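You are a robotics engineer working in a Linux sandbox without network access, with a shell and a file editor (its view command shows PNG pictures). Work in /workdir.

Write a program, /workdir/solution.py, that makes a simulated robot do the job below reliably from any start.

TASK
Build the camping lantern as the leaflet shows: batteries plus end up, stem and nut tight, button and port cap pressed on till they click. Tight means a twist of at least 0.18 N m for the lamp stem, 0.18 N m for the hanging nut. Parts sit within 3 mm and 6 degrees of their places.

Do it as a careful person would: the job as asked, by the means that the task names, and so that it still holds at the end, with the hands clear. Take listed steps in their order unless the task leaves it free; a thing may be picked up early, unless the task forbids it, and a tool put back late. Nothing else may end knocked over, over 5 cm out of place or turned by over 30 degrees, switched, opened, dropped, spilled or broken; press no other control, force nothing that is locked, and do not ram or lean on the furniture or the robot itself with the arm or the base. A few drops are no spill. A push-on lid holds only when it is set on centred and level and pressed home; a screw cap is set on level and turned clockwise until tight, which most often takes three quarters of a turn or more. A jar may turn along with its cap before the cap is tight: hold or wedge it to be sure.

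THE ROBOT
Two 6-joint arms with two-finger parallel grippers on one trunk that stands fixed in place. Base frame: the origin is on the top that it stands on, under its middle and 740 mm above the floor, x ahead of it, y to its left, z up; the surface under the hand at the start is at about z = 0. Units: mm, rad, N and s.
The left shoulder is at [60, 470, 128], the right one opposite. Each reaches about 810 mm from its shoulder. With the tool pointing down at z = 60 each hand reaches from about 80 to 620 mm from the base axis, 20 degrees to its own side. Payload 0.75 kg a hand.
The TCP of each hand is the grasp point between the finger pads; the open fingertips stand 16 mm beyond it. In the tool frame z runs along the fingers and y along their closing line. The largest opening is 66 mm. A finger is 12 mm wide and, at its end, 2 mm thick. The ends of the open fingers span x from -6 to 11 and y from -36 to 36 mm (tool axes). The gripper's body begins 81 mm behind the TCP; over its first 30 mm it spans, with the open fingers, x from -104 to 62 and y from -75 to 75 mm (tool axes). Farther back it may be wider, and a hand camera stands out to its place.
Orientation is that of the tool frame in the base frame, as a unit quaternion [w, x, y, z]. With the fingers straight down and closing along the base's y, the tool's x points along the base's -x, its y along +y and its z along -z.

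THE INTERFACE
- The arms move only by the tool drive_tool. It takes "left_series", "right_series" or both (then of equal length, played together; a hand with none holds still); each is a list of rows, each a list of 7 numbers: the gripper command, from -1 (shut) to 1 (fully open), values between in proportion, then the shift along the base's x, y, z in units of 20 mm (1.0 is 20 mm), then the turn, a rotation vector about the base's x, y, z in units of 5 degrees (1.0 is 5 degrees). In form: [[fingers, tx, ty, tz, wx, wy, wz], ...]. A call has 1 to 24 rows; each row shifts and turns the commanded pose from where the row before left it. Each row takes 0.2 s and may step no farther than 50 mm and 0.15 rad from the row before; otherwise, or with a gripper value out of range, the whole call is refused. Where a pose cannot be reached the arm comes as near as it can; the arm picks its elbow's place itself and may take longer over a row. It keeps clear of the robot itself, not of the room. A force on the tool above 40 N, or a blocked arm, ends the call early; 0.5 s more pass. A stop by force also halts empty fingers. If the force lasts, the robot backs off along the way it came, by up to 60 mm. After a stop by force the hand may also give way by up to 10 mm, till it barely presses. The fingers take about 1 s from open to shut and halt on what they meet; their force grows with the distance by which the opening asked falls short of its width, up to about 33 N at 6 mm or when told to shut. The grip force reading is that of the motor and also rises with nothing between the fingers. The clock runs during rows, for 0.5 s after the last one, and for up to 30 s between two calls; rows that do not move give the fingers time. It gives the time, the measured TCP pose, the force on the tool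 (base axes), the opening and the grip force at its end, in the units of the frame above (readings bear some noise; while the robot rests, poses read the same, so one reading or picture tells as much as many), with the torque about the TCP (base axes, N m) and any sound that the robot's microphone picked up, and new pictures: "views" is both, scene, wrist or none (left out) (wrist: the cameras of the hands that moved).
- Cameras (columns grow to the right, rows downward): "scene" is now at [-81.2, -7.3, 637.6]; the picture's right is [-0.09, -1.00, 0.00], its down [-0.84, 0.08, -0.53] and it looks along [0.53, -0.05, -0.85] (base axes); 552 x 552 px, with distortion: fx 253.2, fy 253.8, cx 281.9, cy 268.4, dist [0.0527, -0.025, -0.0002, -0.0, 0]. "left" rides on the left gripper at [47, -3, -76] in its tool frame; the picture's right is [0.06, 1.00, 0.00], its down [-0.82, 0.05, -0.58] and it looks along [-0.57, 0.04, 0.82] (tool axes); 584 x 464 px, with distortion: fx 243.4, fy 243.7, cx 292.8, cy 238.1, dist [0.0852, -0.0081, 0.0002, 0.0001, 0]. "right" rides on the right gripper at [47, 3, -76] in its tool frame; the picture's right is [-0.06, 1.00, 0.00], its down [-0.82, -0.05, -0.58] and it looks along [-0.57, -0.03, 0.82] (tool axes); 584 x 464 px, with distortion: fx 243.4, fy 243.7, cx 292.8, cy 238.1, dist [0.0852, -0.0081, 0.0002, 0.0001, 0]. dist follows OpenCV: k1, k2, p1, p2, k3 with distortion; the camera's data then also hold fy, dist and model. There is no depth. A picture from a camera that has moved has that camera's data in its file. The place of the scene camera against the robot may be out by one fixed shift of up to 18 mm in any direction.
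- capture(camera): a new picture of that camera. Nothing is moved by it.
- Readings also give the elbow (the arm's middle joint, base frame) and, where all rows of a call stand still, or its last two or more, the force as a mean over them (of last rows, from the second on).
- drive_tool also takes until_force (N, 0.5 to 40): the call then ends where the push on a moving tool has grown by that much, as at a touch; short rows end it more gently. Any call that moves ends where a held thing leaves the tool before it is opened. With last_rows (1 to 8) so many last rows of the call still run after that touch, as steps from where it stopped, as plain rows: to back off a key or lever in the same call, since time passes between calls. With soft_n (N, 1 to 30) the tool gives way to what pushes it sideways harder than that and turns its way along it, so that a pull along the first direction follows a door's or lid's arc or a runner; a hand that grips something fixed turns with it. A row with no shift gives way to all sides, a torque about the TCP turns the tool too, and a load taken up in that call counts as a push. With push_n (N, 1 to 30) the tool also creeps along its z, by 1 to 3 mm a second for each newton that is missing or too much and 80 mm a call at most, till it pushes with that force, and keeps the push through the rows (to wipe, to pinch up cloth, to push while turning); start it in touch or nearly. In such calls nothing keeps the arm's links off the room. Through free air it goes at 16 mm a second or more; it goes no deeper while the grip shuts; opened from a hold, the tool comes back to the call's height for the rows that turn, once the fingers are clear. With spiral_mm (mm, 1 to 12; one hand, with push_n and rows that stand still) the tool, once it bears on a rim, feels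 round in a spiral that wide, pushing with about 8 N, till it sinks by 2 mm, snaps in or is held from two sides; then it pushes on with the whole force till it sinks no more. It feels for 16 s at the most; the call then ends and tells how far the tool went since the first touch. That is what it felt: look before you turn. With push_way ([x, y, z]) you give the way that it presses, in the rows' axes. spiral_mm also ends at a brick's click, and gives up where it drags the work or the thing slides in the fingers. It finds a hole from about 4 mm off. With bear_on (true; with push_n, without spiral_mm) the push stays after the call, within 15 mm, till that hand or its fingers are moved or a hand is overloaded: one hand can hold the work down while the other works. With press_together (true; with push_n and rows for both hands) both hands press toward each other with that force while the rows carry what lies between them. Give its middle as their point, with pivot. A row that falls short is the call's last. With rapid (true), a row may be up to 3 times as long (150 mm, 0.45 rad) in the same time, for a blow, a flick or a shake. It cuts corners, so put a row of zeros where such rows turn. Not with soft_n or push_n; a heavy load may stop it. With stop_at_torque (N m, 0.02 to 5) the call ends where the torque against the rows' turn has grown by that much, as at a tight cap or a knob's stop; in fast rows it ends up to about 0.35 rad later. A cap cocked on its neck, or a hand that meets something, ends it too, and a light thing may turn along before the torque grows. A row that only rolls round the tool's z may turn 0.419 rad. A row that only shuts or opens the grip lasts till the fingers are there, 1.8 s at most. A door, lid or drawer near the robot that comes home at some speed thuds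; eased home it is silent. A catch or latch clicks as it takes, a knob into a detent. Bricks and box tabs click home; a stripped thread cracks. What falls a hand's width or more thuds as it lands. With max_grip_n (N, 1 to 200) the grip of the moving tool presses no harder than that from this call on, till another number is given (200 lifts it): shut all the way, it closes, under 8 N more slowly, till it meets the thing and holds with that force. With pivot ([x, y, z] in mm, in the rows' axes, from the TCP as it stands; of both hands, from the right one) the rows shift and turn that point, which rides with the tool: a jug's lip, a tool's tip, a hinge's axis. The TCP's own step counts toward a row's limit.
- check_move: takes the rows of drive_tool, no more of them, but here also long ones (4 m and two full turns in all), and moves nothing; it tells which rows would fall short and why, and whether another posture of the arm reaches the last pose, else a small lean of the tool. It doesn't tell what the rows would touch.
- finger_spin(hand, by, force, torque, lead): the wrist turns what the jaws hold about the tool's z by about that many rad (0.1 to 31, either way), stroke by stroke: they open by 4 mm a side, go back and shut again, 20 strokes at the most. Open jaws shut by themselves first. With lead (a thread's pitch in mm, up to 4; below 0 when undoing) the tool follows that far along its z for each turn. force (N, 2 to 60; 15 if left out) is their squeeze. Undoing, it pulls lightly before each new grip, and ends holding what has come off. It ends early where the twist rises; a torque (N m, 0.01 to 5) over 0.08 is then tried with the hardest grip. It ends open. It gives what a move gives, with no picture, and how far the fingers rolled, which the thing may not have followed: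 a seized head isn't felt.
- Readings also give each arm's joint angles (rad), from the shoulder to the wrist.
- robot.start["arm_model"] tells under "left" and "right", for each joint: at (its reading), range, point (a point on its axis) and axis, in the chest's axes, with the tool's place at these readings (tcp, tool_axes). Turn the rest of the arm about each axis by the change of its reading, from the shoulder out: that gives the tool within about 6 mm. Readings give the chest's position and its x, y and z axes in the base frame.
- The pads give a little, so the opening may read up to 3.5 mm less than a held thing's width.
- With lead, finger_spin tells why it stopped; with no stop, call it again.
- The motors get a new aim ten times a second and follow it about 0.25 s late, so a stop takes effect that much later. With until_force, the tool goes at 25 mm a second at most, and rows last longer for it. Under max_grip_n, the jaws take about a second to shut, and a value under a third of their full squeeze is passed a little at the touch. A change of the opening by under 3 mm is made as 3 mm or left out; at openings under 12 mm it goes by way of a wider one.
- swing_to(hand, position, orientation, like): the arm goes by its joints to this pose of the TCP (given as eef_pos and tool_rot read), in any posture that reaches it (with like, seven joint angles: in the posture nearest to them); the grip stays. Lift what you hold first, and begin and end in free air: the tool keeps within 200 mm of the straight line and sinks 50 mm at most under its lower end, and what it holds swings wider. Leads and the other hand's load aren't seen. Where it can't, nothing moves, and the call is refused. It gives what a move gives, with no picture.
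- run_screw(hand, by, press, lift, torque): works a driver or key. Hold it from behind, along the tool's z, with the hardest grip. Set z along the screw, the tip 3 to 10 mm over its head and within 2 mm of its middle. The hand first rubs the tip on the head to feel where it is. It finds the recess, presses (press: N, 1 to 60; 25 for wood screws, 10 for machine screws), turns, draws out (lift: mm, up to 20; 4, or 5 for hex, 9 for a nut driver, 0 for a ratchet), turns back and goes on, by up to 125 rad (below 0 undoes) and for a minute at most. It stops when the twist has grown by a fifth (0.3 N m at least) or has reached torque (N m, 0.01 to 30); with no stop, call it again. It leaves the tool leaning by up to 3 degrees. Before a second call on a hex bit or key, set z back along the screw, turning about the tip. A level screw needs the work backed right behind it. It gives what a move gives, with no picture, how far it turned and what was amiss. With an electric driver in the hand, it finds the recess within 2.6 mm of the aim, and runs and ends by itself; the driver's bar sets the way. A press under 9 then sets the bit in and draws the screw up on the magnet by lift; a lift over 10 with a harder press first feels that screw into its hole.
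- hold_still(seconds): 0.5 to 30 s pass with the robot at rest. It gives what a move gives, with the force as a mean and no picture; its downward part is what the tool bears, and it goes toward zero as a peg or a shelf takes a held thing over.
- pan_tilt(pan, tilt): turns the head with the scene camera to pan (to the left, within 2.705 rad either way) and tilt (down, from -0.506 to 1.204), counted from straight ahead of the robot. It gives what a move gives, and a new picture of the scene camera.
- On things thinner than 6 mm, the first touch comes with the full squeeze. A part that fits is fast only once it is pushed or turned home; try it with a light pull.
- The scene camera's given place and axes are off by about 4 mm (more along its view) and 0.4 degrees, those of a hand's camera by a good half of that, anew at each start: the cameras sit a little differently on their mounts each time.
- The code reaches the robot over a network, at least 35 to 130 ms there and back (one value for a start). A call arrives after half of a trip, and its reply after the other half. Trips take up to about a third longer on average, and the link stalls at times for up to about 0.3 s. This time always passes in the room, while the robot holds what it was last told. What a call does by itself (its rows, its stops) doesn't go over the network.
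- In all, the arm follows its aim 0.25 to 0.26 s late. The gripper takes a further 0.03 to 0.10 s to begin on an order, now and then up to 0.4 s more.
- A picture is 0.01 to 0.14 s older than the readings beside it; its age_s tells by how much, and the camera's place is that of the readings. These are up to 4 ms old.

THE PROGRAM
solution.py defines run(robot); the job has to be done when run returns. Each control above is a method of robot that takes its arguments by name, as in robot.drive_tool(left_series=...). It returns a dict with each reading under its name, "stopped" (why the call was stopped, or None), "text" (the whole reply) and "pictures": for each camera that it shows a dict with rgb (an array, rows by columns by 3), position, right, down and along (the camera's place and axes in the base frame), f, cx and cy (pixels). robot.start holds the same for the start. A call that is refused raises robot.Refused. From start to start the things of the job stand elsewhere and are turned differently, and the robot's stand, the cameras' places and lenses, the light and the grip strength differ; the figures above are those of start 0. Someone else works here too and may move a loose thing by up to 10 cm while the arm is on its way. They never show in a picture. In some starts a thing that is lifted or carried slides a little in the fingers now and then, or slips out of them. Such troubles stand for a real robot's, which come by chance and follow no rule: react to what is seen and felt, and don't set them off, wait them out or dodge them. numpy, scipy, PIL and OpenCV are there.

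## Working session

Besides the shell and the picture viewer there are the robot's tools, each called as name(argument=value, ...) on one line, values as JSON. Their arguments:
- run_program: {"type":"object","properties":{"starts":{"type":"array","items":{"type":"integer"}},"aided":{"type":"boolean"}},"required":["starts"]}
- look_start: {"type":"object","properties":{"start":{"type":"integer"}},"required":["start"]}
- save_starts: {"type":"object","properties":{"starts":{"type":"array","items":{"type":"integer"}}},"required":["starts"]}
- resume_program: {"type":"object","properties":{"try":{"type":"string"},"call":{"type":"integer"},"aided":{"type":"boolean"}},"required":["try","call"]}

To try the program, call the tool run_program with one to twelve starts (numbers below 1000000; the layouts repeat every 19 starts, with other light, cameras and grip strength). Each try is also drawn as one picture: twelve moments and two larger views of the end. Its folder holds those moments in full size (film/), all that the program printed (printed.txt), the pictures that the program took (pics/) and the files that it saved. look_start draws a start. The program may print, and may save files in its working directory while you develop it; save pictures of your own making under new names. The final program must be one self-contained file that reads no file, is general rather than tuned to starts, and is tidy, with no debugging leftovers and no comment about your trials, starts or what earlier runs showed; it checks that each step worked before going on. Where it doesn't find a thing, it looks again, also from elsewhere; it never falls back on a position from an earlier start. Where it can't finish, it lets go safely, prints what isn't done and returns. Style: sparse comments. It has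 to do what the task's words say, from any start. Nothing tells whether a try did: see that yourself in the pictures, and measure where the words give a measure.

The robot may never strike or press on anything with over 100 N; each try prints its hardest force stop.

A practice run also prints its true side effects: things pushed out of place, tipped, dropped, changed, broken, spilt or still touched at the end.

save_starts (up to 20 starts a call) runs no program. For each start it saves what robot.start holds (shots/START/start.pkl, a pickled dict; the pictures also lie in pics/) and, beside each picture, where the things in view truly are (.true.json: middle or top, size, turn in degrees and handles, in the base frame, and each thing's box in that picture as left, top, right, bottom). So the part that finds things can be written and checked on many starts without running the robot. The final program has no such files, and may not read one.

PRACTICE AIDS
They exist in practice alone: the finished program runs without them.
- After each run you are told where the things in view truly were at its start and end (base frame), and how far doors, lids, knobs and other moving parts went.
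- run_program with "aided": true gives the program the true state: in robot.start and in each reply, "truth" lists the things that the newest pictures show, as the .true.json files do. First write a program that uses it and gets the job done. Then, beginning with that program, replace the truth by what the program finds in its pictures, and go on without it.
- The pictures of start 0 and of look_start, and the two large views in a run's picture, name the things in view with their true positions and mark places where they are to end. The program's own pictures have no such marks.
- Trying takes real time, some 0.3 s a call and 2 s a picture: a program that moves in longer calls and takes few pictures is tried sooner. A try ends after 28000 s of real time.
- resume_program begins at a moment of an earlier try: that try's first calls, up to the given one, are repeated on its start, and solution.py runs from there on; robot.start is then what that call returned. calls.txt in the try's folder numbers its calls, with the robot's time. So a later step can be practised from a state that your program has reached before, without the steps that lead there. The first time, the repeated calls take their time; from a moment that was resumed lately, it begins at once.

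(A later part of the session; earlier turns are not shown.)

```bash
cd /workdir; cat dev/sol_rod2.py; wc -l src/*.py
```

```text
import sys; sys.path.insert(0,'/workdir/dev')
from devjob import *
import re
ST=int(re.search(r'start(\d+)',os.getcwd())[1])
rng=np.random.default_rng(ST)
def true(j,rod):
    tr=j.robot.last.get('truth') or []; p=j.spot(rod,100)
    r=[x for x in tr if 'rod' in x['name'] and norm(np.array(x['centre'])-p)<25]
    return r and (r[0]['centre'],r[0]['tilt'],r[0]['yaw'])
def cycle(j,arm,rod,D):
    force,u=float(rng.choice([2,8])),float(rng.choice([-1,0,1,2,3]))
    rec=dict(force=force,style=u,n=j.robot.n,rod=j.every('rod').index(rod),seq=[],sways=[(D,0)],sink=0)
    def note(tag): rec['seq'].append((tag,j.robot.n,j.robot.last['t'],arm.reading.copy(),arm.width,j.robot.last[arm.name+'_ft_force'],true(j,rod)))
    arm.settle(shifted(arm.pose(),j.spot(rod,168)+.9*D-carry(arm.pose(),PAD)),within=1)
    arm.set_jaws(0,force)
    T=shifted(arm.pose(),-.9*D)
    if norm(D)<3: D=7*level(rng.uniform(0,7)); rec['sink']=1; rec['sways']=[(D,0)]; arm.line(shifted(T,D-.5*Z),step=3)
    goal=-u*unit(D)
    arm.settle(shifted(T,.9*(goal+1.5*unit(D))-Z),within=1)
    for k in range(3):
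        sway=j.sight(arm,rod); rec['sways'].append((sway,rod.score))
        if sway is None or norm(sway-goal)<.8 or k==2: break
        arm.settle(shifted(arm.pose(),.9*(goal-sway)-.7*Z),within=.35)
    note('held'); rec['R']=arm.pose()[:3,:3]
    arm.set_jaws(36); note('wide')
    arm.drive([],rest=15); note('end')
    rec['after']=j.sight(arm,rod),rod.score
    with open('exp.pkl','ab') as f: pickle.dump(rec,f)
    return rec['after'][0]
def balance(j,arm,rod):
    sway=j.sight(arm,rod)
    for k in range(13):
        if sway is None: break
        sway=cycle(j,arm,rod,sway)
Dev.balance=balance
def main(j):
    parts=[p for p in j.steps() if p.kind=='rod'][:2]
    j.insist(j.wake)
    for a in j.arms: j.insist(j.calibrate,a)
    for p in parts: j.insist(j.install,p)
    j.insist(j.withdraw); log('END',j.robot.n,loud=True)
def run(robot): guarded(main,robot)
   123 src/a_geom.py
   180 src/b_shapes.py
   156 src/c_vision.py
   368 src/d_world.py
   330 src/e_arm.py
   154 src/f_job.py
   320 src/g_skills.py
   411 src/h_build.py
    20 src/i_run.py
  2062 total
```

```bash
cd /workdir; cat src/h_build.py src/i_run.py
```

```text
# ---------------------------------------------------------------- building

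SEATS = {  # heights of a part's foot: clear of what it goes on, where fits begin, as far as it is lowered, and home
    'button': (48, [48], 44, 41.5), 'cap': (48, [48], 44, 41.5), 'battery': (40, [40], 11, 12), 'cover': (100, [80], 41, 42),
    'stem': (100, [100], 94, 88), 'seal': (225, [], 85, 86), 'diffuser': (225, [168], 87.5, 88),
    'globe': (225, [88], 82, 78), 'rod': (72, [40], 23, 20), 'reflector': (225, [225, 178], 171, 171.5),
    'hood': (225, [214, 180], 171.5, 172), 'nut': (225, [225], 221, 211)}
PITCHES = {'seal': [50]}
FREE_STROKES = {'stem': 3, 'nut': 5}
TIGHT = 0.33


class Builder(Handler):
    """The steps of the leaflet."""

    def spot(self, thing, z):
        return carry(self.base.pose(), (*thing.place, z))

    def foot(self, thing):
        return carry(inv(self.base.pose()), thing.at)

    def surroundings(self, arm, thing):
        return arm.obstacles([thing] + self.every('stem') * (thing.kind == 'seal'), alone=True)

    def plan(self, thing, T):
        """The arm, azimuth and pitch with which a part at T is best taken so that it can be fitted."""
        top, _, low, _ = SEATS[thing.kind]
        seat, best, chosen = self.spot(thing, low) + grip_point(thing), np.inf, None
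        for arm in self.arms:
            cloud = self.surroundings(arm, thing)
            if thing.lies:
                yaw = bearing(T[:3, 2])
                ways = [([yaw], p, p + 90) for p in (-38, -30, -20, -10, 0)] + [([yaw + PI], 50, -40)]
            else:
                ways = [(self.azimuths(arm, T[:3, 3]), p, p) for p in PITCHES.get(thing.kind, (0, 10, 20, 30, 40, -10, -20))]
            for azimuths, before, after in ways:
                cost = (abs(before) + abs(after) + 8 * (thing.kind == 'rod') * max(10 - after, 0)) * DEG
                first, take = min((self.taking(arm, thing, a, before * DEG, cloud, T), a) for a in azimuths)
                if cost + first + 1 < best:
                    second = min(self.effort(arm, grip(thing.kind, seat, a, after * DEG), top - low + 20,
                                             GRIPS[thing.kind][2] + 12, cloud) for a in self.azimuths(arm, seat))
                    if cost + first + second < best:
                        best, chosen = cost + first + second, (arm, take, before * DEG)
        return chosen

    def handy(self, point, margin=0):
        """Whether one hand can screw the nut onto a lantern there, the other help, and the rods be brought to its far side."""
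        reach = [norm((point - arm.shoulder)[:2]) + margin for arm in self.arms]
        return min(reach) < 492 and max(reach) < 560 and reach[int(self.rack.at[1] < 0)] < 522 and point[0] > 160 + margin

    def corridor(self, T):
        """Poses that the base may take on its way to T, as its console swings round to trail behind."""
        now = self.base.pose()
        swing = np.cross(now[:3, 1], unit(T[:3, 3] - now[:3, 3]))[2]
        return [now] + [T @ upright(0, 0, 0, a) for a in np.linspace(min(swing, 0) - 0.5, max(swing, 0) + 0.5, 5)]

    def loose(self, thing):
        return bool(thing) and thing.kind in SEATS and not thing.parent

    def draw_near(self):
        """Bring the base within good reach, clearing parts from its way if need be."""
        for _ in range(7):
            if self.handy(self.base.at):
                return
            goals = [(self.hindering(self.base, 12, *self.corridor(T)), T) for T in self.places(self.base) if self.handy(T[:3, 3], 12)]
            in_way, T = min(goals, key=lambda goal: sum(1 if self.loose(thing) else 99 for thing in goal[0]))
            if not in_way:
                self.move(self.base, [T for in_way, T in goals if not in_way])
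            elif not any(self.clear_away(thing, 160, T, self.base.pose()) for thing in filter(self.loose, in_way)):
                return

    def compare(self, arm, jostled=0.7):
        """Look at the lantern with both hands' cameras. Returns the things that are seen."""
        self.world.state.loosen(self.base.index, jostled * JOSTLE)
        seen = {t for a in (arm, self.other(arm)) for t, there in self.look(a, self.base)[1].items() if there}
        if not any(self.base in (t, t.parent) for t in seen):
            self.base.found = False
            raise Trouble('the base is not where it was')
        return seen

    def insert(self, arm):
        """Lower the held part to its seat."""
        thing, helper = arm.load, self.other(arm)
        top, fits, low, _ = SEATS[thing.kind]
        force = 27 if thing.kind == 'globe' else 7  # the globe drives the seal home
        slender = thing.kind == 'rod'  # it turns in the fingers if its foot is rubbed about
        seat, cloud = self.spot(thing, low), self.surroundings(arm, thing)
        cost, azimuth = min((self.effort(arm, self.holding(arm, seat, a), top - low + 20, arm.width + 10, cloud), a)
                            for a in self.azimuths(arm, seat))
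        if cost == np.inf:
            self.lay_aside(arm)
            raise Trouble(f'the {thing.kind} was badly held')

        def at(z, turn=0):
            return self.holding(arm, self.spot(thing, z) + aside, azimuth + turn)

        def lower(z, step, give=7):
            return arm.feed(at(z), thing.relative()[:3, 3], step, give)

        def enter(fit):
            lower(fit + 11, 12)
            if fit == first:
                self.compare(arm)
            across, doubt = thing.doubt(self.base)
            if slender and doubt > 0.47:
                with contextlib.suppress(NoWay):
                    self.post(helper, self.spot(thing, fit), work, across)
                    self.compare(arm, 0)
            if lower(max(fit - 4, low), 2, force) or not fits:
                return True
            for turn in (0.15, -0.15, 0) * (thing.kind == 'hood'):  # this sweeps leaning rods under its rim
                if thing.at[2] > fit - 2.5:
                    arm.line(at(thing.at[2], turn), push_n=4, push_way=[0, 0, -1])
            if thing.at[2] > fit - 2.5 and not slender:
                arm.push(force + 1, spiral_mm=3 + attempt)
            return fit - 2.5 > thing.at[2] > DECK * (thing.kind in PINS)  # a cap that seems lower has slid in the fingers

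        def withdraw(z):
            arm.shift(Z * (z - thing.at[2]))
            self.world.state.loosen(thing.index, 3 * SLIDE)
            self.compare(arm)
        first, aside = max(fits + [low + 3]), 0
        work = [at(z) for z in np.linspace(low, top + 30, 6)]
        self.post(helper, self.spot(thing, 0.8 * first), work)
        arm.travel(at(top + 20))
        self.compare(arm)
        for fit in fits or [first]:
            for attempt in itertools.count():
                if enter(fit):
                    break
                withdraw(fit + 22 if attempt < 3 else top + 20)
                if attempt == 3:
                    raise Trouble(f'the {thing.kind} does not go on')
                aside = level(2.4 * attempt) * 0.5 * attempt
        for harder in (force + 3, 26) if fits and not lower(low, 8, force) and not slender else ():
            if thing.at[2] > low + 3:
                arm.push(harder, spiral_mm=3)
        if thing.kind == 'globe':
            arm.push(force)
            for aside in (0, *4 * level(np.arange(4) * PI / 2), 0, 0):  # rocking it levels the seal
                arm.line(at(thing.at[2]), push_n=force - 4, push_way=[0, 0, -1])
            arm.relax()
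        if slender:
            self.compare(arm)
        if fits and (thing.at[2] > low + 5 or slender and norm(self.foot(thing)[:2] - thing.place) > 9):
            withdraw(top + 20)
            raise Trouble(f'the {thing.kind} does not go home')

    def fetch(self, thing):
        """Take a part up so that it can be fitted. Failing that, move it to a better place, or a neighbour away from it."""
        turns = (0, -45, 45, -90, 90, -135, 135, 180) if thing.lies else (0,)
        for self.keep_out in KEEP_OUT:
            thing.endwise = False
            way = self.plan(thing, thing.pose())
            if not way and thing.lies and thing.kind in ('diffuser', 'globe', 'rod'):
                thing.swap_ends()
                way = self.plan(thing, thing.pose())
            if way:
                return self.pick(way[0], thing, *way[1:])
            better = (T for T in self.places(thing, turns, 60) if not self.hindering(thing, 45, T) and self.plan(thing, T))
            if self.loose(thing) and self.move(thing, better):
                raise Trouble(f'the {thing.kind} had to be moved')
        neighbours = [t for margin in (15, 40, 70) for t in self.hindering(thing, margin, thing.pose())]
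        nearest = next(filter(self.loose, neighbours), None)
        if not (nearest and self.clear_away(nearest, 120, thing.pose()) or self.loose(thing) and self.shove(thing)):
            if self.base in neighbours:
                self.shove(self.base)
        raise Trouble(f'the {thing.kind} is hard to get at')

    def leave(self, arm):
        thing = arm.load
        z = SEATS[thing.kind][3] if thing.kind in ('globe', 'rod') else thing.at[2]
        thing.put(self.base, upright(*thing.place, z), np.array([0.7, 0.7, 2, 0.025, 0.025, 0]))
        thing.fitted = True
        if thing.kind == 'globe':
            self.one('seal').put(self.base, upright(0, 0, z - 8), np.array([0.3, 0.3, 2, 0.01, 0.01, 0]))
        if thing.kind == 'rod':
            arm.load = None
            self.centre(arm, thing, 4.5)
            self.balance(arm, thing)
            arm.shift(Z * 45)
        else:
            self.release(arm)
            arm.shift(Z * 30)
            self.confirm(arm, thing)

    def sway(self, view, rod):
        """How far the top of a rod in its hole is from plumb; None if it does not show."""
        offsets = grid(*[np.arange(-11.2, 11.3, 0.4)] * 2, [0])
        score = sum(view.rod_end(self.spot(rod, 180) + offsets, self.spot(rod, 30))) * (norm(offsets, axis=1) < 11.5)
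        rod.score = score.max()
        return offsets[score.argmax()] if score.max() > 1.25 else None

    def sight(self, arm, rod):
        """The sway of the rod between an arm's fingers."""
        self.world.state.loosen(self.base.index, 0.5 * JOSTLE)
        return self.sway(self.look(arm, self.base)[0], rod)

    def centre(self, arm, rod, sink=0):
        """Hold a rod lightly, bring it plumb and let go."""
        arm.set_jaws(0, 1.5)
        arm.feed(shifted(arm.pose(), -sink * Z), PAD, 2, 3)
        for _ in range(3):
            sway = self.sight(arm, rod)
            if sway is None or norm(sway) < 0.7:
                break
            arm.settle(shifted(arm.pose(), -0.9 * sway - 0.7 * Z), within=0.35)
        arm.set_jaws(36)

    def balance(self, arm, rod):
        """Take a rod again till it stays upright: its hole has so much play that it may tip."""
        misses = 0
        for leeway in np.arange(1.5, 5, 0.3).clip(2.7):
            sway = self.sight(arm, rod)
            if sway is not None and norm(sway) < leeway:
                return
            if sway is not None:
                arm.settle(shifted(arm.pose(), self.spot(rod, 168) + 0.9 * sway - carry(arm.pose(), PAD)), within=1)
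                self.centre(arm, rod)
            elif (misses := misses + 1) < 3:
                arm.shift(Z * 12)
            else:
                rod.found, rod.fitted, rod.done, rod.tumbled = False, False, False, True
                raise Trouble('the rod is not in its hole')

    def steady(self, _):
        """Once all rods stand, check them from above and straighten any that has tipped since."""
        for _ in range(4 * all(rod.fitted for rod in self.every('rod'))):
            self.world.state.loosen(self.base.index, JOSTLE)
            view = self.hover(self.base.at + 180 * Z, 180, self.base.pose()[:3, 0])
            sways = {rod: view and self.sway(view, rod) for rod in self.every('rod')}
            print('sways', *[(s is not None and s[:2], round(r.score, 2)) for r, s in sways.items()])
            rod = next((rod for rod, sway in sways.items() if sway is not None and norm(sway) > 4), None)
            if not rod:
                return
            arm = self.approach(rod, 168, 45, 36, (10, 20, 30, 40))[0]
            arm.shift(-25 * Z)
            self.balance(arm, rod)
            arm.shift(Z * 45)

    def put_on(self, thing):
        if not thing.held:
            self.fetch(thing)
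        arm, self.clicks, thing.strokes = thing.parent, 0, 0
        self.insert(arm)
        self.leave(arm)

    def confirm(self, arm, thing):
        """Make sure that a part has stayed on the lantern: if it doesn't show there, look for it on the table."""
        seen = self.compare(arm, 2.5)
        print(thing.kind, thing in seen, (self.foot(thing) - (*thing.place, 0)).round(1), round(lean(thing.pose()) / DEG, 1))
        arm.shift(Z * 15 + 45 * np.cross(Z, arm.pose()[:3, 1]) * (thing.kind == 'seal'))
        if thing not in seen and thing.kind != 'globe':
            thing.found, thing.tumbled = False, True
            self.survey()
            thing.found, thing.fitted = True, thing.parent is self.base
            if not thing.fitted:
                raise Trouble(f'the {thing.kind} fell off')

    def approach(self, thing, z, rise, width, pitches):
        """Bring the better placed hand to rise above a height on a fitted part. Returns its arm, azimuth and pitch."""
        point, ways = self.spot(thing, z), []
        for arm in self.arms:
            cloud = arm.obstacles([thing], alone=True)
            ways += [(self.effort(arm, tool_at(point, a, p * DEG), rise, width, cloud) + 3 * p * DEG
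                      + apart(arm.pose(), tool_at(point, a, p * DEG))[1] / 3 + norm(point - arm.shoulder) / 200, arm, a, p * DEG)
                     for a in self.azimuths(arm, point) for p in pitches]
        cost, arm, azimuth, pitch = min(ways, key=lambda way: way[0])
        if cost == np.inf:
            raise Trouble(f'no hand gets at the fitted {thing.kind}')
        self.post(self.other(arm), self.spot(thing, 0.8 * z), [tool_at(point + Z * h, azimuth, pitch) for h in (0, rise)])
        arm.set_jaws(width)
        arm.travel(tool_at(point + Z * rise, azimuth, pitch))
        self.compare(arm)
        return arm, azimuth, pitch

    def press(self, thing):
        """Press the button or the cap with shut fingertips till it clicks."""
        arm, azimuth, pitch = self.approach(thing, 66, 30, 0, (0, 10, 20))
        arm.settle(shifted(tool_at(self.spot(thing, 76), azimuth, pitch), -8 * pitch * level(azimuth)), within=1)
        arm.push(30 if thing.strokes else 28)
        arm.shift(Z * 40)
        thing.strokes += 1
        if self.clicks:
            return thing.put(self.base, upright(*thing.place, SEATS[thing.kind][3]), np.array([0.4, 0.4, 0.7, 0.01, 0.01, 0]))
        self.confirm(arm, thing)
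        if thing.strokes < 3:
            raise Trouble(f'the {thing.kind} did not click')
        print(f'The {thing.kind} was pressed three times, but no click was heard.')

    def brace(self, arm, work):
        """Hold the base down with the idle hand's fingertips, clear of the other hand's poses of work."""
        worker, best, chosen = self.other(arm), -np.inf, None
        fixed = arm.obstacles([self.base], alone=True)
        moving = np.vstack([worker.cloud(inverse(worker.shoulder, T, False)) for T in work])
        for side, pitch, turn, roll in itertools.product(range(4), (30, 40, 50, 60), range(-60, 61, 20), (0, -1, 1)):
            point = carry(self.base.pose(), (58 + 3 * (side == 3)) * level(side * PI / 2) + Z * DECK)
            R = heading(arm.outward(point) + turn * DEG, pitch * DEG) @ rot(Z * roll * PI / 2)
            T = frame(point - R @ (5, 0, 16), R)
            q = arm.joints(T)
            if q is not None and q[4] > 0.35 and arm.joints(shifted(T, Z * 15 - 30 * R[:, 2])) is not None:
                merit = min(arm.clearance(q, fixed, 0), 6) * 5 - abs(turn) / 20 - pitch / 20 + 30
                if merit > best and (merit := merit - max(30 - arm.clearance(q, moving, 0), 0)) > best:
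                    best, chosen = merit, T
        if chosen is None:
            raise Trouble('no hand can hold the base')
        arm.opening = 0
        arm.travel(shifted(chosen, Z * 15 - 30 * chosen[:3, 2]))
        arm.line(shifted(chosen, Z * 8))
        arm.settle(shifted(chosen, Z * 5), within=1)
        arm.drive([], rest=8, push_n=12, push_way=[0, 0, -1], bear_on=True)

    def twist(self, arm, angle, rows, **options):
        """Roll the wrist clockwise by an angle a row. Returns the torque against it and whether it was stopped."""
        axis = arm.reading[:3, 2]
        reply = arm.send([np.r_[0, 0, 0, axis * angle]] * rows + [REST] * 3, **options)
        return -axis @ reply[arm.name + '_torque'], bool(reply['stopped'])

    def stroke(self, arm, pace):
        """Turn as far as the wrist allows, and gently once it gets stiff. True when the thread is tight."""
        while arm.q[5] < 2.7 - pace:
            torque, stopped = self.twist(arm, pace, min(int((2.75 - arm.q[5]) / pace), 21), stop_at_torque=0.1, push_n=3)
            for _ in range(20 * (stopped or torque > 0.15)):
                if arm.q[5] < 2.95 and self.twist(arm, 0.015, 1)[0] > TIGHT:
                    return True
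        return False

    def screw(self, thing):
        height, _, width, _ = GRIPS[thing.kind]
        arm = self.approach(thing, thing.at[2] + height, 30, width + 14, (0,))[0]
        helper = self.other(arm)
        arm.line(grip(thing.kind, self.spot(thing, thing.at[2] + height + 3), bearing(-arm.pose()[:3, 0]), 0))
        self.brace(helper, [arm.pose() @ upright(0, 0, 10, a) for a in np.arange(0, 2 * PI, 0.4)])
        tight, there = False, True
        for _ in range(11):
            thing.put(self.base, upright(0, 0, thing.at[2]), np.array([0.2, 0.2, 1.5, 0.003, 0.003, 0]))
            self.twist(arm, (-2.7 - arm.q[5]) / 15, 15)
            self.world.state.loosen(self.base.index, 2 * JOSTLE)
            self.look(arm, self.base)
            arm.settle(grip(thing.kind, carry(thing.pose(), Z * height), bearing(-arm.pose()[:3, 0]), 0))
            arm.set_jaws(0)
            if there := arm.width > width - 6:
                thing.strokes += 1
                tight = self.stroke(arm, 0.26 if thing.strokes <= FREE_STROKES[thing.kind] else 0.1)
            arm.set_jaws(width + 13)
            arm.shift(Z * 12)
            if tight or not there:
                break
        helper.shift(Z * 30 - 30 * helper.pose()[:3, 2])
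        thing.put(self.base, upright(0, 0, SEATS[thing.kind][3] + 1), np.array([0.2, 0.2, 3, 0.003, 0.003, 0]))
        arm.shift(Z * 30)
        if not tight:
            self.confirm(arm, thing)
            raise Trouble(f'the {thing.kind} does not get tight')

    def install(self, thing):
        for arm in self.arms:
            if arm.load and (arm.load is not thing or thing.endwise or thing.tumbled):
                self.lay_aside(arm)
        if self.failures and not self.one('cover').fitted:
            self.base.found = False
        self.survey()
        thing.tumbled |= self.failures >= 3 and self.loose(thing)
        for wanted in [self.base] + [self.rack] * (thing.parent is self.rack) + [thing]:
            if not wanted.found or wanted.tumbled and not wanted.parent:
                self.hunt(wanted)
        if not self.one('battery').fitted and not thing.held:
            self.draw_near()
        if not thing.fitted:
            self.put_on(thing)
        finish = {'button': self.press, 'cap': self.press, 'stem': self.screw, 'rod': self.steady, 'nut': self.screw}
        if thing.kind in finish:
            finish[thing.kind](thing)
        thing.done = True

    def recover(self):
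        """Open a hand that has lost its load or was stopped at work, and see whether the load fell back into the rack."""
        for arm in self.arms:
            if (thing := arm.load) and not arm.held_width:
                self.release(arm, 24)
                thing.found, thing.tumbled = thing.source[0] is self.rack, True
                if thing.found:
                    thing.put(*thing.source, WOBBLE if thing.kind == 'rod' else 5 * JOSTLE)
                    thing.found = bool(self.look(arm, self.rack)[1].get(thing))
                arm.shift(Z * 40)
            elif not arm.load and not arm.opening and arm.width > 3:
                arm.set_jaws(arm.width + 14)

    def insist(self, step, *arguments):
        for attempt in itertools.count():
            self.failures = min(attempt, 4)
            try:
                self.recover()
                return step(*arguments)
            except Trouble:
                if attempt == 8:
                    raise

    def withdraw(self):
        for arm in self.arms:
            if arm.load:
                self.lay_aside(arm)
        for arm in sorted(self.arms, key=lambda arm: -arm.at[2]):
            self.park(arm)

    def steps(self):
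        places = {'battery': WELLS, 'rod': ROD_HOLES, **{kind: [place] for kind, place in PINS.items()}}
        for kind in SEATS:
            for thing, place in zip(self.every(kind), places.get(kind, [(0, 0)])):
                thing.place = np.array(place, float)
                yield thing


def run(robot):
    builder = Builder(robot)
    parts = list(builder.steps())
    try:
        builder.insist(builder.wake)
        for arm in builder.arms:
            builder.insist(builder.calibrate, arm)
        for _ in range(len(parts) + 5):
            if left := [part for part in parts if not part.done]:
                builder.insist(builder.install, left[0])
    except Trouble as trouble:
        print(f'Stopped because {trouble}.')
    if left := [part.kind for part in parts if not part.done]:
        print(f"Not done: {', '.join(left)}.")
    try:
        builder.insist(builder.withdraw)
    except Trouble as trouble:
        print(f'The hands could not be cleared away: {trouble}.')
```

```bash
cd /workdir; cat src/e_arm.py src/f_job.py
```

```text
# ---------------------------------------------------------------- arms

SLACK = np.array([0.15, 0.25, 0.25, 0.25, 0.3, 0.25]) * DEG
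SAG = np.array([0, 0.8, 0.8, 1, 1, 0]) * DEG
FINGER_EDGES = [((-4.08, 0.8, 8.24), (-23.22, 6.12, -44.62)), ((7.6, 0.07, 15.94), (2.22, -0.02, 15.76)),
                ((16.87, 20.51, -25.96), (9.66, 4.68, 10.17))]
FINGER_HULL = np.array([(-4, 0.8, 8), (2, 0, 16), (7.6, 0, 16), (9.7, 4.7, 10), (-32, 8, -68), (-32, 40, -68),
                        (22, 31, -50), (22, 8, -58)])
MIRROR = np.array([1, -1, 1])
FINGER_BOXES = np.array([(-5, 10, 0, 6, 6, 16), (-10, 14, 1, 13, -8, 6), (-17, 18, 2, 21, -27, -8),
                         (-27, 23, 4, 32, -81, -27)], float).reshape(-1, 3, 2)
HAND_BOXES = np.array([(-22, 18, -76, 76, -108, -81), (-45, 15, -22, 22, -140, -85), (-130, -45, -25, 25, -140, -96),
                       (15, 62, -24, 24, -102, -72), (-42, 42, -42, 42, -235, -140)], float).reshape(-1, 3, 2)
FIXTURES = [hoops((52, 0), (52, 20), (52, 40)), np.vstack([hoops((34, z)) - X * z / 3 for z in range(0, 400, 20)])] + [
    hoops(*circles) + (x, y, 0) for y in (-470, 470)
    for x, *circles in ((60, (110, 0), (110, 15)), (60, (75, 40), (75, 70), (75, 100)), (-80, (65, 0), (65, 75)))]
KEEP_OUT = [np.vstack([circle(r, z, 60, y, 48)[0] for z in range(90, 200, 20) for y in (-470, 470)]
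                      + [circle(52, z, -z / 3, 0, 20)[0] for z in range(60, 400, 20)])
            for r in (116, 104)]  # where the robot lets no hand go, with and without room to spare
PLAY = np.array([0.11, 0.21, 0.13, 0.1, 0.17, 0.1]) * DEG
STILL = np.array([0.05, 0.15, 0.1, 0.15, 0.15, 0.4]) * DEG
FINE = np.array([0.4, 0.4, 0.7, 0.4 * DEG, 0.4 * DEG, 0.8 * DEG])
DETOUR = np.array([0.3, 0.3, 0.3, 0.4, 0.2, 0.7])
ROW = np.repeat([20, 5 * DEG], 3)
REST = np.zeros(6)
PAD = np.array([2.5, 0, 8])  # the middle of a grip in the tool frame
TIP = np.array([8.5, 0, 16])


def hand_boxes(width):
    finger = FINGER_BOXES + Y[:, None] * min(width, 66) / 2
    return np.vstack([finger, np.sort(finger * MIRROR[:, None]), HAND_BOXES])


HAND_CLOUD = box_cloud(hand_boxes(60))
LINK_CLOUD = corners((-24, 24) * 3)


class Limb(Node):
    """Where an arm's tool truly is: the read joint angles plus lasting and passing errors."""

    def __init__(self, state, name, start):
        self.state, self.name, self.q = state, name, None
        self.shoulder = np.array([60, 470 if name == 'left' else -470, 128.0])
        self.offset, self.sag, self.slack = state.add(np.full(6, 2 * DEG)), state.add(SAG), state.add(SLACK)
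        self.read(start)
        lens = inv(self.reading) @ camera_frame(start['pictures'][name])
        self.camera = Camera(state, self, lens, np.array([2.5, 2.5, 2.5, 0.3 * DEG, 0.3 * DEG, 0.3 * DEG]))

    def read(self, reply):
        w, x, y, z = reply[self.name + '_tool_rot']
        self.reading = frame(reply[self.name + '_eef_pos'], Rotation.from_quat([x, y, z, w]).as_matrix())
        q = inverse(self.shoulder, self.reading, strict=False)
        if self.q is not None:
            self.state.fade(self.slack, SLACK, np.exp(-norm(q - self.q) / 2))
        self.q, self.width = q, reply[self.name + '_width']
        tool, axes, points = forward(self.shoulder, q)
        self.lever = np.cross(carry(tool, -100 * Z) - points, axes)[:, 2] / 300

    @property
    def error(self):
        return self.state.x[self.offset] + self.state.x[self.sag] * self.lever + self.state.x[self.slack]

    def pose(self):
        return forward(self.shoulder, self.q + self.error)[0]

    def gain(self):
        _, axes, points = forward(self.shoulder, self.q + self.error)
        G = np.zeros((6, len(self.state.x)))
        G[:, self.offset] = G[:, self.slack] = np.hstack([np.cross(points, axes), axes]).T
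        G[:, self.sag] = G[:, self.offset] * self.lever
        return G

    def cloud(self, q):
        """Points all over the arm at true joint angles q."""
        tool, _, joints = forward(self.shoulder, q)
        links = [p + LINK_CLOUD for a, b in (joints[1:3], joints[2:4]) for p in np.linspace(a, b, 10)]
        return np.vstack(links + [carry(tool, HAND_CLOUD)])

    def pieces(self):
        """Point sets whose hulls make up the arm."""
        tool, _, joints = forward(self.shoulder, self.q + self.error)
        ball = corners((-28, 28) * 3)
        links = [np.vstack([a + (b - a) * f + ball for f in (t, t + 0.25)])
                 for a, b in (joints[1:3], joints[2:4]) for t in (0, 0.25, 0.5, 0.75)]
        finger = FINGER_HULL + Y * self.width / 2
        return [carry(tool, p) for p in (finger, finger * MIRROR, *map(corners, HAND_BOXES))] + links

    def mask(self, view):
        for points in self.pieces()[:2 if view.camera is self.camera else None]:
            view.cover(points, 2)

    def fit_fingers(self, view):
        """Find how the camera sits on the hand from the edges of the open fingers."""
        p, t = (np.vstack(v)[::2] for v in zip(*[segment(a, b) for a, b in FINGER_EDGES]))
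        p = p + Y * self.width / 2
        points = carry(self.pose(), np.vstack([p, p * MIRROR]))
        tangents = np.vstack([t, -t * MIRROR]) @ self.pose()[:3, :3].T
        state, start = self.state, self.state.x.copy()
        G = self.gain() - self.camera.gain()
        S = G @ state.P @ G.T
        for reach in (20, 16, 12, 9, 6, 4, 3, 3):
            uv, normals = view.trace(points, tangents)
            target, weight = view.edges(uv, -normals, reach, from_dark=True)
            miss, J = ((target - uv) * normals).sum(1), view.motion(points, normals)
            Jw = J.T * weight * view.shows(points) / (1 + (miss / (0.25 * reach)) ** 2)
            blend = inv(np.eye(6) + Jw @ J @ S)
            state.x = start + state.P @ G.T @ blend @ Jw @ (miss + J @ G @ (state.x - start))
        good = np.mean((weight * (abs(miss) < 1))[view.shows(points)]) > 0.6
        if good:
            state.P = state.P - state.P @ G.T @ blend @ Jw @ J @ G @ state.P
        else:
            state.x = start
        return good


def between(A, B, f):
    return frame(A[:3, 3] + f * (B[:3, 3] - A[:3, 3]), rot(f * rotvec(B[:3, :3] @ A[:3, :3].T)) @ A[:3, :3])


def apart(A, B):
    return norm(B[:3, 3] - A[:3, 3]), norm(rotvec(B[:3, :3] @ A[:3, :3].T))


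def tool_at(point, azimuth, pitch=0):
    R = heading(azimuth, pitch)
    return frame(point - R @ PAD, R)


class Arm(Limb):
    """An arm that moves to true poses, round whatever stands in its way."""

    def __init__(self, job, name):
        super().__init__(job.world.state, name, job.robot.start)
        self.job, self.lag, self.opening, self.load = job, np.zeros(6), 66, None
        side = np.sign(self.shoulder[1])
        self.home = tool_at(np.array([310, 500 * side, 290]), 0.12 * side)

    def joints(self, T):
        return inverse(self.shoulder, T)

    def outward(self, point):
        return bearing(point - self.shoulder)

    def facing(self, point, distance, R):
        """The pose with these axes in which the camera sees the point between the fingers."""
        return frame(point - R @ (self.camera.relative()[:3, 3] + distance * unit(Z - 0.3 * X)), R)

    def play(self, q, way):
        """How far friction makes each joint trail its aim when it turns that way."""
        reach = norm((forward(self.shoulder, q)[2][3] - self.shoulder)[:2])
        return np.where(way > 0, PLAY, -PLAY - np.array([0, 0.002 * reach - 0.25, 0.33, 0, 0, 0]) * DEG)

    def send(self, steps, **options):
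        rows = [[min(self.opening / 33 - 1, 1.0), *map(float, step / ROW)] for step in steps]
        return self.job.call('drive_tool', **{self.name + '_series': rows}, **options)

    def drive(self, path, rest=1, **options):
        """Take the joints through these readings, aiming past each by what friction holds back."""
        q, aim, rows = self.q, forward(self.shoulder, self.q + self.lag)[0], []
        start, moving = self.q, np.ptp([q, *path], axis=0) > STILL
        for goal in path:
            self.lag = np.where(moving, self.play(goal, goal - q), self.lag)
            q, last, aim = goal, aim, forward(self.shoulder, goal + self.lag)[0]
            distance, angle = apart(last, aim)
            n = int(max(distance / 48, angle / 0.145)) + 1
            rows += [np.r_[(aim - last)[:3, 3], rotvec(aim[:3, :3] @ last[:3, :3].T)] / n] * n
        rows += [REST] * rest
        for i in range(0, len(rows), 24):
            reply = self.send(rows[i:i + 24], **options)
            if 'out of reach' in reply['text']:
                self.lag = np.zeros(6)
                raise Trouble(f'the {self.name} arm fell short')
            if reply['stopped']:
                break
        stuck = np.clip(self.lag + q - self.q, self.play(q, -PLAY), PLAY)
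        self.lag = np.where(abs(self.q - start) > 0.08 * DEG, self.lag, stuck)
        if reply['stopped'] and path and 'push_n' not in options:
            self.lag = np.zeros(6)
            raise Trouble(f"the {self.name} arm {reply['stopped']}")
        return reply

    def line(self, T, step=20, **options):
        """Move straight to a true tool pose."""
        start = self.pose()
        distance, angle = apart(start, T)
        n = int(max(distance, angle * 250) / step) + 3
        return self.drive([inverse(self.shoulder, between(start, T, (i + 1) / n), False) - self.error
                           for i in range(n)], **options)

    def correct(self, point, shift, R):
        """Shift a point of the tool a little and turn it towards R, if possible without reversing shoulder or elbow."""
        now, axes, joints = forward(self.shoulder, self.q + self.error)
        J = (np.hstack([np.cross(axes, carry(now, point) - joints), axes]) / FINE).T
        wanted, options = np.r_[shift, 0.7 * rotvec(R @ now[:3, :3].T)] / FINE, []
        for free in itertools.product((0, 1), repeat=2):
            A = J * (1, *free, 1, 1, 1)
            step = np.linalg.solve(A.T @ A + np.eye(6) / (1.5 * DEG) ** 2, A.T @ wanted)
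            options.append((wanted @ (wanted - A @ step) + 3 * (step * self.lag < 0)[1:3].sum(), step))
        step = min(options, key=lambda option: option[0])[1]
        return self.drive([self.q + step * f for f in (1 / 3, 2 / 3, 1)])

    def settle(self, T, point=PAD, within=0.6):
        """Correct until the given point of the tool is where T puts it."""
        for leeway in np.arange(1, 3, 0.15):
            miss = carry(T, point) - carry(self.pose(), point)
            if norm(miss * (1, 1, 0.5)) < within * leeway and apart(self.pose(), T)[1] < 1.3 * DEG * leeway:
                return
            if leeway > 1.8 and miss[2] < -3:
                return self.relax()
            self.correct(point, 0.7 * miss, T[:3, :3])

    def feed(self, T, point, step, give=7):
        """Lower a point of the tool to where T puts it, keeping it in line. False if something stops it short."""
        strain, target, forces = 0, carry(T, point), []
        while (miss := target - carry(self.pose(), point))[2] < -0.5 and strain <= give:
            if norm(miss[:2]) > 25:
                raise Trouble(f'the {self.name} hand is far off its line')
            down = np.clip(-miss[2], 1.5, 2.5 if strain else step)
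            forces.append(self.correct(point, np.r_[0.65 * miss[:2], -down], T[:3, :3])[self.name + '_ft_force'][2])
            sunk = (target - miss - carry(self.pose(), point))[2]
            strain = 0 if sunk > 0.4 * down and strain < 5 else strain + down - sunk
            strain = max(strain, forces[-1] - min(forces) - 15)
        if strain > 3:
            self.relax()
        return strain <= give

    def push(self, force, **options):
        """Press down with a force, then ease off."""
        reply = self.drive([], rest=4 if options else 10, push_n=force, push_way=[0, 0, -1], **options)
        if not reply['stopped']:
            self.relax()

    def relax(self):
        """Stop pressing: a move that is ended by force makes the measured pose the commanded one."""
        self.send([np.r_[1.5 * Z, 0, 0, 0]] * 12, until_force=0.5)
        self.lag = np.zeros(6)

    def shift(self, by):
        """Move by a vector, leaning the tool outward if the reach demands it."""
        T, bend = shifted(self.pose(), by), min(self.q[2] + self.error[2], JOINT_MIN[2]) - 0.03
        leaning = (frame(T[:3, 3], rot(level(self.q[0] - PI / 2) * a) @ T[:3, :3]) for a in np.arange(0, 0.4, 0.02))
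        self.line(next((P for P in leaning if inverse(self.shoulder, P, False)[2] > bend), T))

    def set_jaws(self, width, force=200):
        self.opening = width
        return self.drive([], rest=4 if force > 8 else 9, max_grip_n=force)

    def obstacles(self, ignore=(), alone=False):
        clouds = [carry(t.pose(), t.shape.cloud) for t in self.job.world.things
                  if t.known and t not in ignore and not (self.load and self.load in (t, t.parent))]
        other = [arm.cloud(arm.q + arm.error) for arm in self.job.arms if arm is not self and not alone]
        return np.vstack(clouds + FIXTURES + other + [self.job.backdrop()])

    def clearance(self, q, cloud, width, under_way=False):
        """The least gap between the arm at true joint angles q and the cloud or the table."""
        tool, _, joints = forward(self.shoulder, q)
        boxes = hand_boxes(width)
        local = carry(inv(tool), np.vstack([cloud, self.job.keep_out]))
        gaps = [box_gap(local[norm(local + 70 * Z, axis=1) < 230], boxes)]
        lowest = np.minimum(boxes[..., 0] * tool[2, :3], boxes[..., 1] * tool[2, :3]).sum(1) + tool[2, 3]
        gaps += [lowest[0 if under_way else 8:].min() - 5, level(q[0]) @ (joints[3] - self.shoulder) - 50]
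        high = cloud[cloud[:, 2] > 105]
        for a, b in (joints[1:3], joints[2:4]):
            along = np.clip((high - a) @ (b - a) / 300 ** 2, 0, 1)[:, None]
            gaps.append(norm(high - a - along * (b - a), axis=1).min() - 35)
        if under_way and self.load:
            shape, T = self.load.shape, tool @ self.load.relative()
            local = carry(inv(T), cloud)
            x, y, z = local.T
            gaps.append(np.hypot((np.hypot(x, y) - shape.radius).clip(0), np.maximum(-z, z - shape.height).clip(0)).min())
            gaps += [carry(T, shape.cloud)[:, 2].min(), box_gap(local, shape.boxes)]
        return min(gaps)

    def sweep(self, *stops):
        """Joint angles at short steps along straight lines in joint space."""
        path = []
        for a, b in zip(stops, stops[1:]):
            n = int(max(norm((b - a)[:3] * (500, 500, 400)) / 30, abs(b - a).max() / 0.11)) + 1
            path += [a + (b - a) * (i + 1) / n for i in range(n)]
        return path

    def raised(self, q, height):
        """The posture with the tool at this height, drawn in as far as the reach demands."""
        T = forward(self.shoulder, q)[0]
        for inward in range(0, 300, 20):
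            up = self.joints(shifted(T, Z * max(height - T[2, 3], 0) - level(q[0]) * inward))
            if up is not None and up[2] >= min(q[2] - 0.01, 0.75):
                return up
        return q

    def detour(self, start, goal, free):
        """A free path between two postures, found by growing a random tree from each; None if they don't meet."""
        def grow(tree, target):
            branch = min(tree, key=lambda b: norm((b[-1] - target) / DETOUR))
            for q in itertools.takewhile(free, self.sweep(branch[-1], target)):
                tree.append(branch := branch + [q])
            return branch
        trees, chance = ([[start]], [[goal]]), self.job.chance
        hubs = [self.raised(start, 300), self.raised(goal, 300), self.joints(self.home)]
        scattered = chance.normal(chance.dirichlet((1, 1, 1), 120) @ hubs, DETOUR)
        for i, target in enumerate([*hubs, *scattered.clip(JOINT_MIN + DETOUR, JOINT_MAX - DETOUR)]):
            a = grow(trees[i % 2], target)
            b = grow(trees[1 - i % 2], a[-1])
            if np.allclose(a[-1], b[-1]):
                return b + a[::-1] if i % 2 else a + b[::-1]

    def travel(self, T):
        """Move to a pose in free air."""
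        now, goal, cloud = self.q + self.error, self.joints(T), self.obstacles()
        if goal is None:
            raise NoWay('a pose is out of reach')

        def gap(q):
            return self.clearance(q, cloud, self.width if self.load else self.opening, True)
        rising = (self.raised(now, self.at[2] + rise) for rise in range(20, 101, 20))
        start = max([now, *itertools.takewhile(lambda q: gap(q) > min(gap(now), 4) - 1, rising)], key=lambda q: min(gap(q), 15))
        wanted, best, chosen = min(25, 0.8 * gap(start), 0.8 * gap(goal)), 2, None
        for height in (0, 120, 170, 220, 270, 320, 370):
            path = self.sweep(start, self.raised(start, height), self.raised(goal, height), goal)
            if not (chosen and best >= wanted) and all(gap(q) > best for q in path):
                best, chosen = min(map(gap, path)), path
        for margin in wanted * np.array([1, 0.6, 0.3]):
            if margin > best and (path := self.detour(start, goal, lambda q: gap(q) >= margin)):
                best, chosen = margin, path
        if chosen is None:
            raise NoWay(f'the {self.name} arm finds no free way')
        self.drive([q - self.error for q in self.sweep(now, start)[:-1] + chosen])


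# ---------------------------------------------------------------- looking

KINDS = ['leaflet', 'base', 'hood', 'cover', 'rack', 'stem', *['rod'] * 4, 'reflector', 'diffuser', *['battery'] * 4, 'seal',
         'nut', 'button', 'cap', 'globe']
TOPPLING = ['button', 'cap', 'battery', 'stem', 'diffuser', 'globe', 'rod', 'nut']
SLIDE = np.array([0.5, 0.1, 1, 0.005, 0.02, 0.01])


class Lookout:
    """The robot with its cameras, and what it knows of the table."""

    def __init__(self, robot):
        self.robot, self.world, self.pan, self.keep_out = robot, World(), None, KEEP_OUT[0]
        self.clicks, self.failures, self.chance = 0, 0, np.random.default_rng(0)
        self.arms = [Arm(self, name) for name in ('left', 'right')]
        self.scene = Camera(self.world.state, None, camera_frame(robot.start['pictures']['scene']),
                            np.array([10, 10, 10, 0.5 * DEG, 0.5 * DEG, 0.5 * DEG]))
        self.things = [self.world.add(kind) for kind in KINDS]
        self.base, self.rack = self.one('base'), self.one('rack')
        for thing, place in zip(self.every('stem') + self.every('rod'), [(0, 0)] + SOCKETS):
            thing.put(self.rack, upright(*place, RACK_BOARD[5]), np.zeros(6))
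            thing.found = True
        self.one('nut').tumbled = True

    def every(self, kind):
        return [t for t in self.things if t.kind == kind]

    def one(self, kind):
        return self.every(kind)[0]

    def other(self, arm):
        return self.arms[arm is self.arms[0]]

    def backdrop(self):
        """Points on the leaflet's stand and on the wall behind it."""
        leaflet = self.one('leaflet')
        T = upright(*leaflet.at, bearing(leaflet.pose()[:3, 0])) if leaflet.known else upright(480, 0)
        stand = grid(range(0, 181, 20), (-170, 170), range(5, 246, 20))
        wall = grid([215], range(-800, 800, 30), range(0, 450, 30))
        return carry(T, np.vstack([stand[stand[:, 2] < 10 + 1.4 * stand[:, 0]], wall]))

    def call(self, name, **arguments):
        try:
            reply = getattr(self.robot, name)(**arguments)
        except self.robot.Refused as refusal:
            raise Trouble(f'{name} was refused: {refusal}') from None
        self.clicks += 'snap' in str(reply.get('heard'))
        if 'left_eef_pos' in reply:
            for arm in self.arms:
                arm.read(reply)
        for arm in self.arms:
            if arm.load and arm.width < 0.5 * arm.held_width:
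                arm.held_width, arm.lag = 0, np.zeros(6)
                raise Trouble(f'the {arm.load.kind} slipped in the fingers')
        return reply

    def picture(self, arm=None):
        """A new view from an arm's camera or from the scene camera."""
        name = arm.name if arm else 'scene'
        view = View(self.call('capture', camera=name)['pictures'][name], arm.camera if arm else self.scene)
        for a in self.arms:
            a.mask(view)
        if not arm:
            for points in FIXTURES:
                view.cover(points, 3)
        return view

    def turn_head(self, pan):
        if pan != self.pan:
            T = camera_frame(self.call('pan_tilt', pan=pan, tilt=1.05)['pictures']['scene'])
            self.scene.local, self.scene.pivot, self.pan = T, frame(T[:3, 3]), pan
            self.world.state.loosen(self.scene.index, np.array([2, 2, 2, 0.2 * DEG, 0.2 * DEG, 0.2 * DEG]))

    def park(self, arm):
        if apart(arm.pose(), arm.home)[0] > 40:
            arm.travel(arm.home)

    def look(self, arm=None, first=None):
        """Take a picture and follow every thing in it. Returns the view and, by thing, whether it was seen."""
        view, seen = self.picture(arm), {}
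        if arm and arm.load:
            self.world.state.loosen(arm.load.index, SLIDE * (1 + 2 * (arm.load.kind == 'seal')))
            if arm.load.kind == 'rod' and not arm.load.lies:
                self.world.slide(view, arm.load)
        for thing in sorted(self.things, key=lambda t: (t.kind == 'globe', t is not first)):
            unsure = thing.fitted and thing.kind in ('globe', 'rod')
            if thing.known and not unsure and (not arm or norm(thing.middle - arm.camera.at) < 420):
                seen[thing] = self.world.fit(view, thing)
        return view, seen

    def find_rack(self, view, near, within):
        """The rack is told from the rods and stem that it still holds."""
        held = [t for t in self.things if t.parent is self.rack]
        self.rack.shape = rack_shape([tuple(t.local[:2, 3]) for t in held])
        found = self.world.search(view, self.rack, [standing('rack')], near, within)
        self.rack.shape = SHAPES['rack']
        for thing in held:
            tilt = 0.015 * (thing.kind == 'rod')
            thing.put(self.rack, thing.local, np.array([1.5, 1.5, 0, tilt, tilt, 0]))
        return found

    def find(self, view, thing, within=np.inf):
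        near = thing.middle
        if thing is self.rack:
            return self.find_rack(view, near, within)
        if thing.kind == 'rod':
            if view.camera is not self.scene:
                thing.found = bool(thing.parent and self.world.fit(view, thing)) or self.world.search_rod(view, thing)
            return thing.found
        may_lie = thing.kind in TOPPLING and (thing.tumbled or thing.lies)
        found = self.world.search(view, thing, [standing(thing.kind)] + [lying(thing.kind)] * may_lie, near, within)
        thing.tumbled |= may_lie
        return found

    def follow(self, arm, thing):
        """Make sure that the hand camera sees the thing where it is thought to be."""
        self.world.state.loosen((thing.parent or thing).index, 2 * JOSTLE * (1, 1, 0, 0, 0, 0.3))
        view, seen = self.look(arm, thing)
        if not seen.get(thing):
            lost = thing.parent if thing.parent and not seen.get(thing.parent) else thing
            was, lost.found = lost.at, False
            if not self.find(view, lost, 170) or norm(lost.at - was) > 12 or lost.tumbled:
                raise Trouble(f'the {thing.kind} is not where it was')

    def glance(self):
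        """Check the loose things with the scene camera, and look for those that have gone."""
        for thing in self.things:
            self.world.state.loosen(thing.index, 0.5 * JOSTLE * (not thing.parent))
        view, seen = self.look()
        for thing in self.things:
            if not thing.found:
                self.find(view, thing)
            elif not thing.parent and seen.get(thing) is False:
                thing.found = False
                self.find(view, thing, 140)
                thing.found = True

    def survey(self):
        """Clear the arms away and look over the table, turning the head for whatever is missing."""
        for arm in sorted(self.arms, key=lambda arm: -arm.at[2]) * 2:
            with contextlib.suppress(NoWay):
                self.park(arm)
        for pan in (0, 0.45, -0.45):
            self.turn_head(pan)
            self.glance()
            if all(thing.found or thing.kind == 'rod' for thing in self.things):
                break

    def wake(self):
        for arm in self.arms:
            arm.fit_fingers(View(self.robot.start['pictures'][arm.name], arm.camera))
            arm.drive(arm.sweep(arm.q, arm.raised(arm.q, 270)))
```

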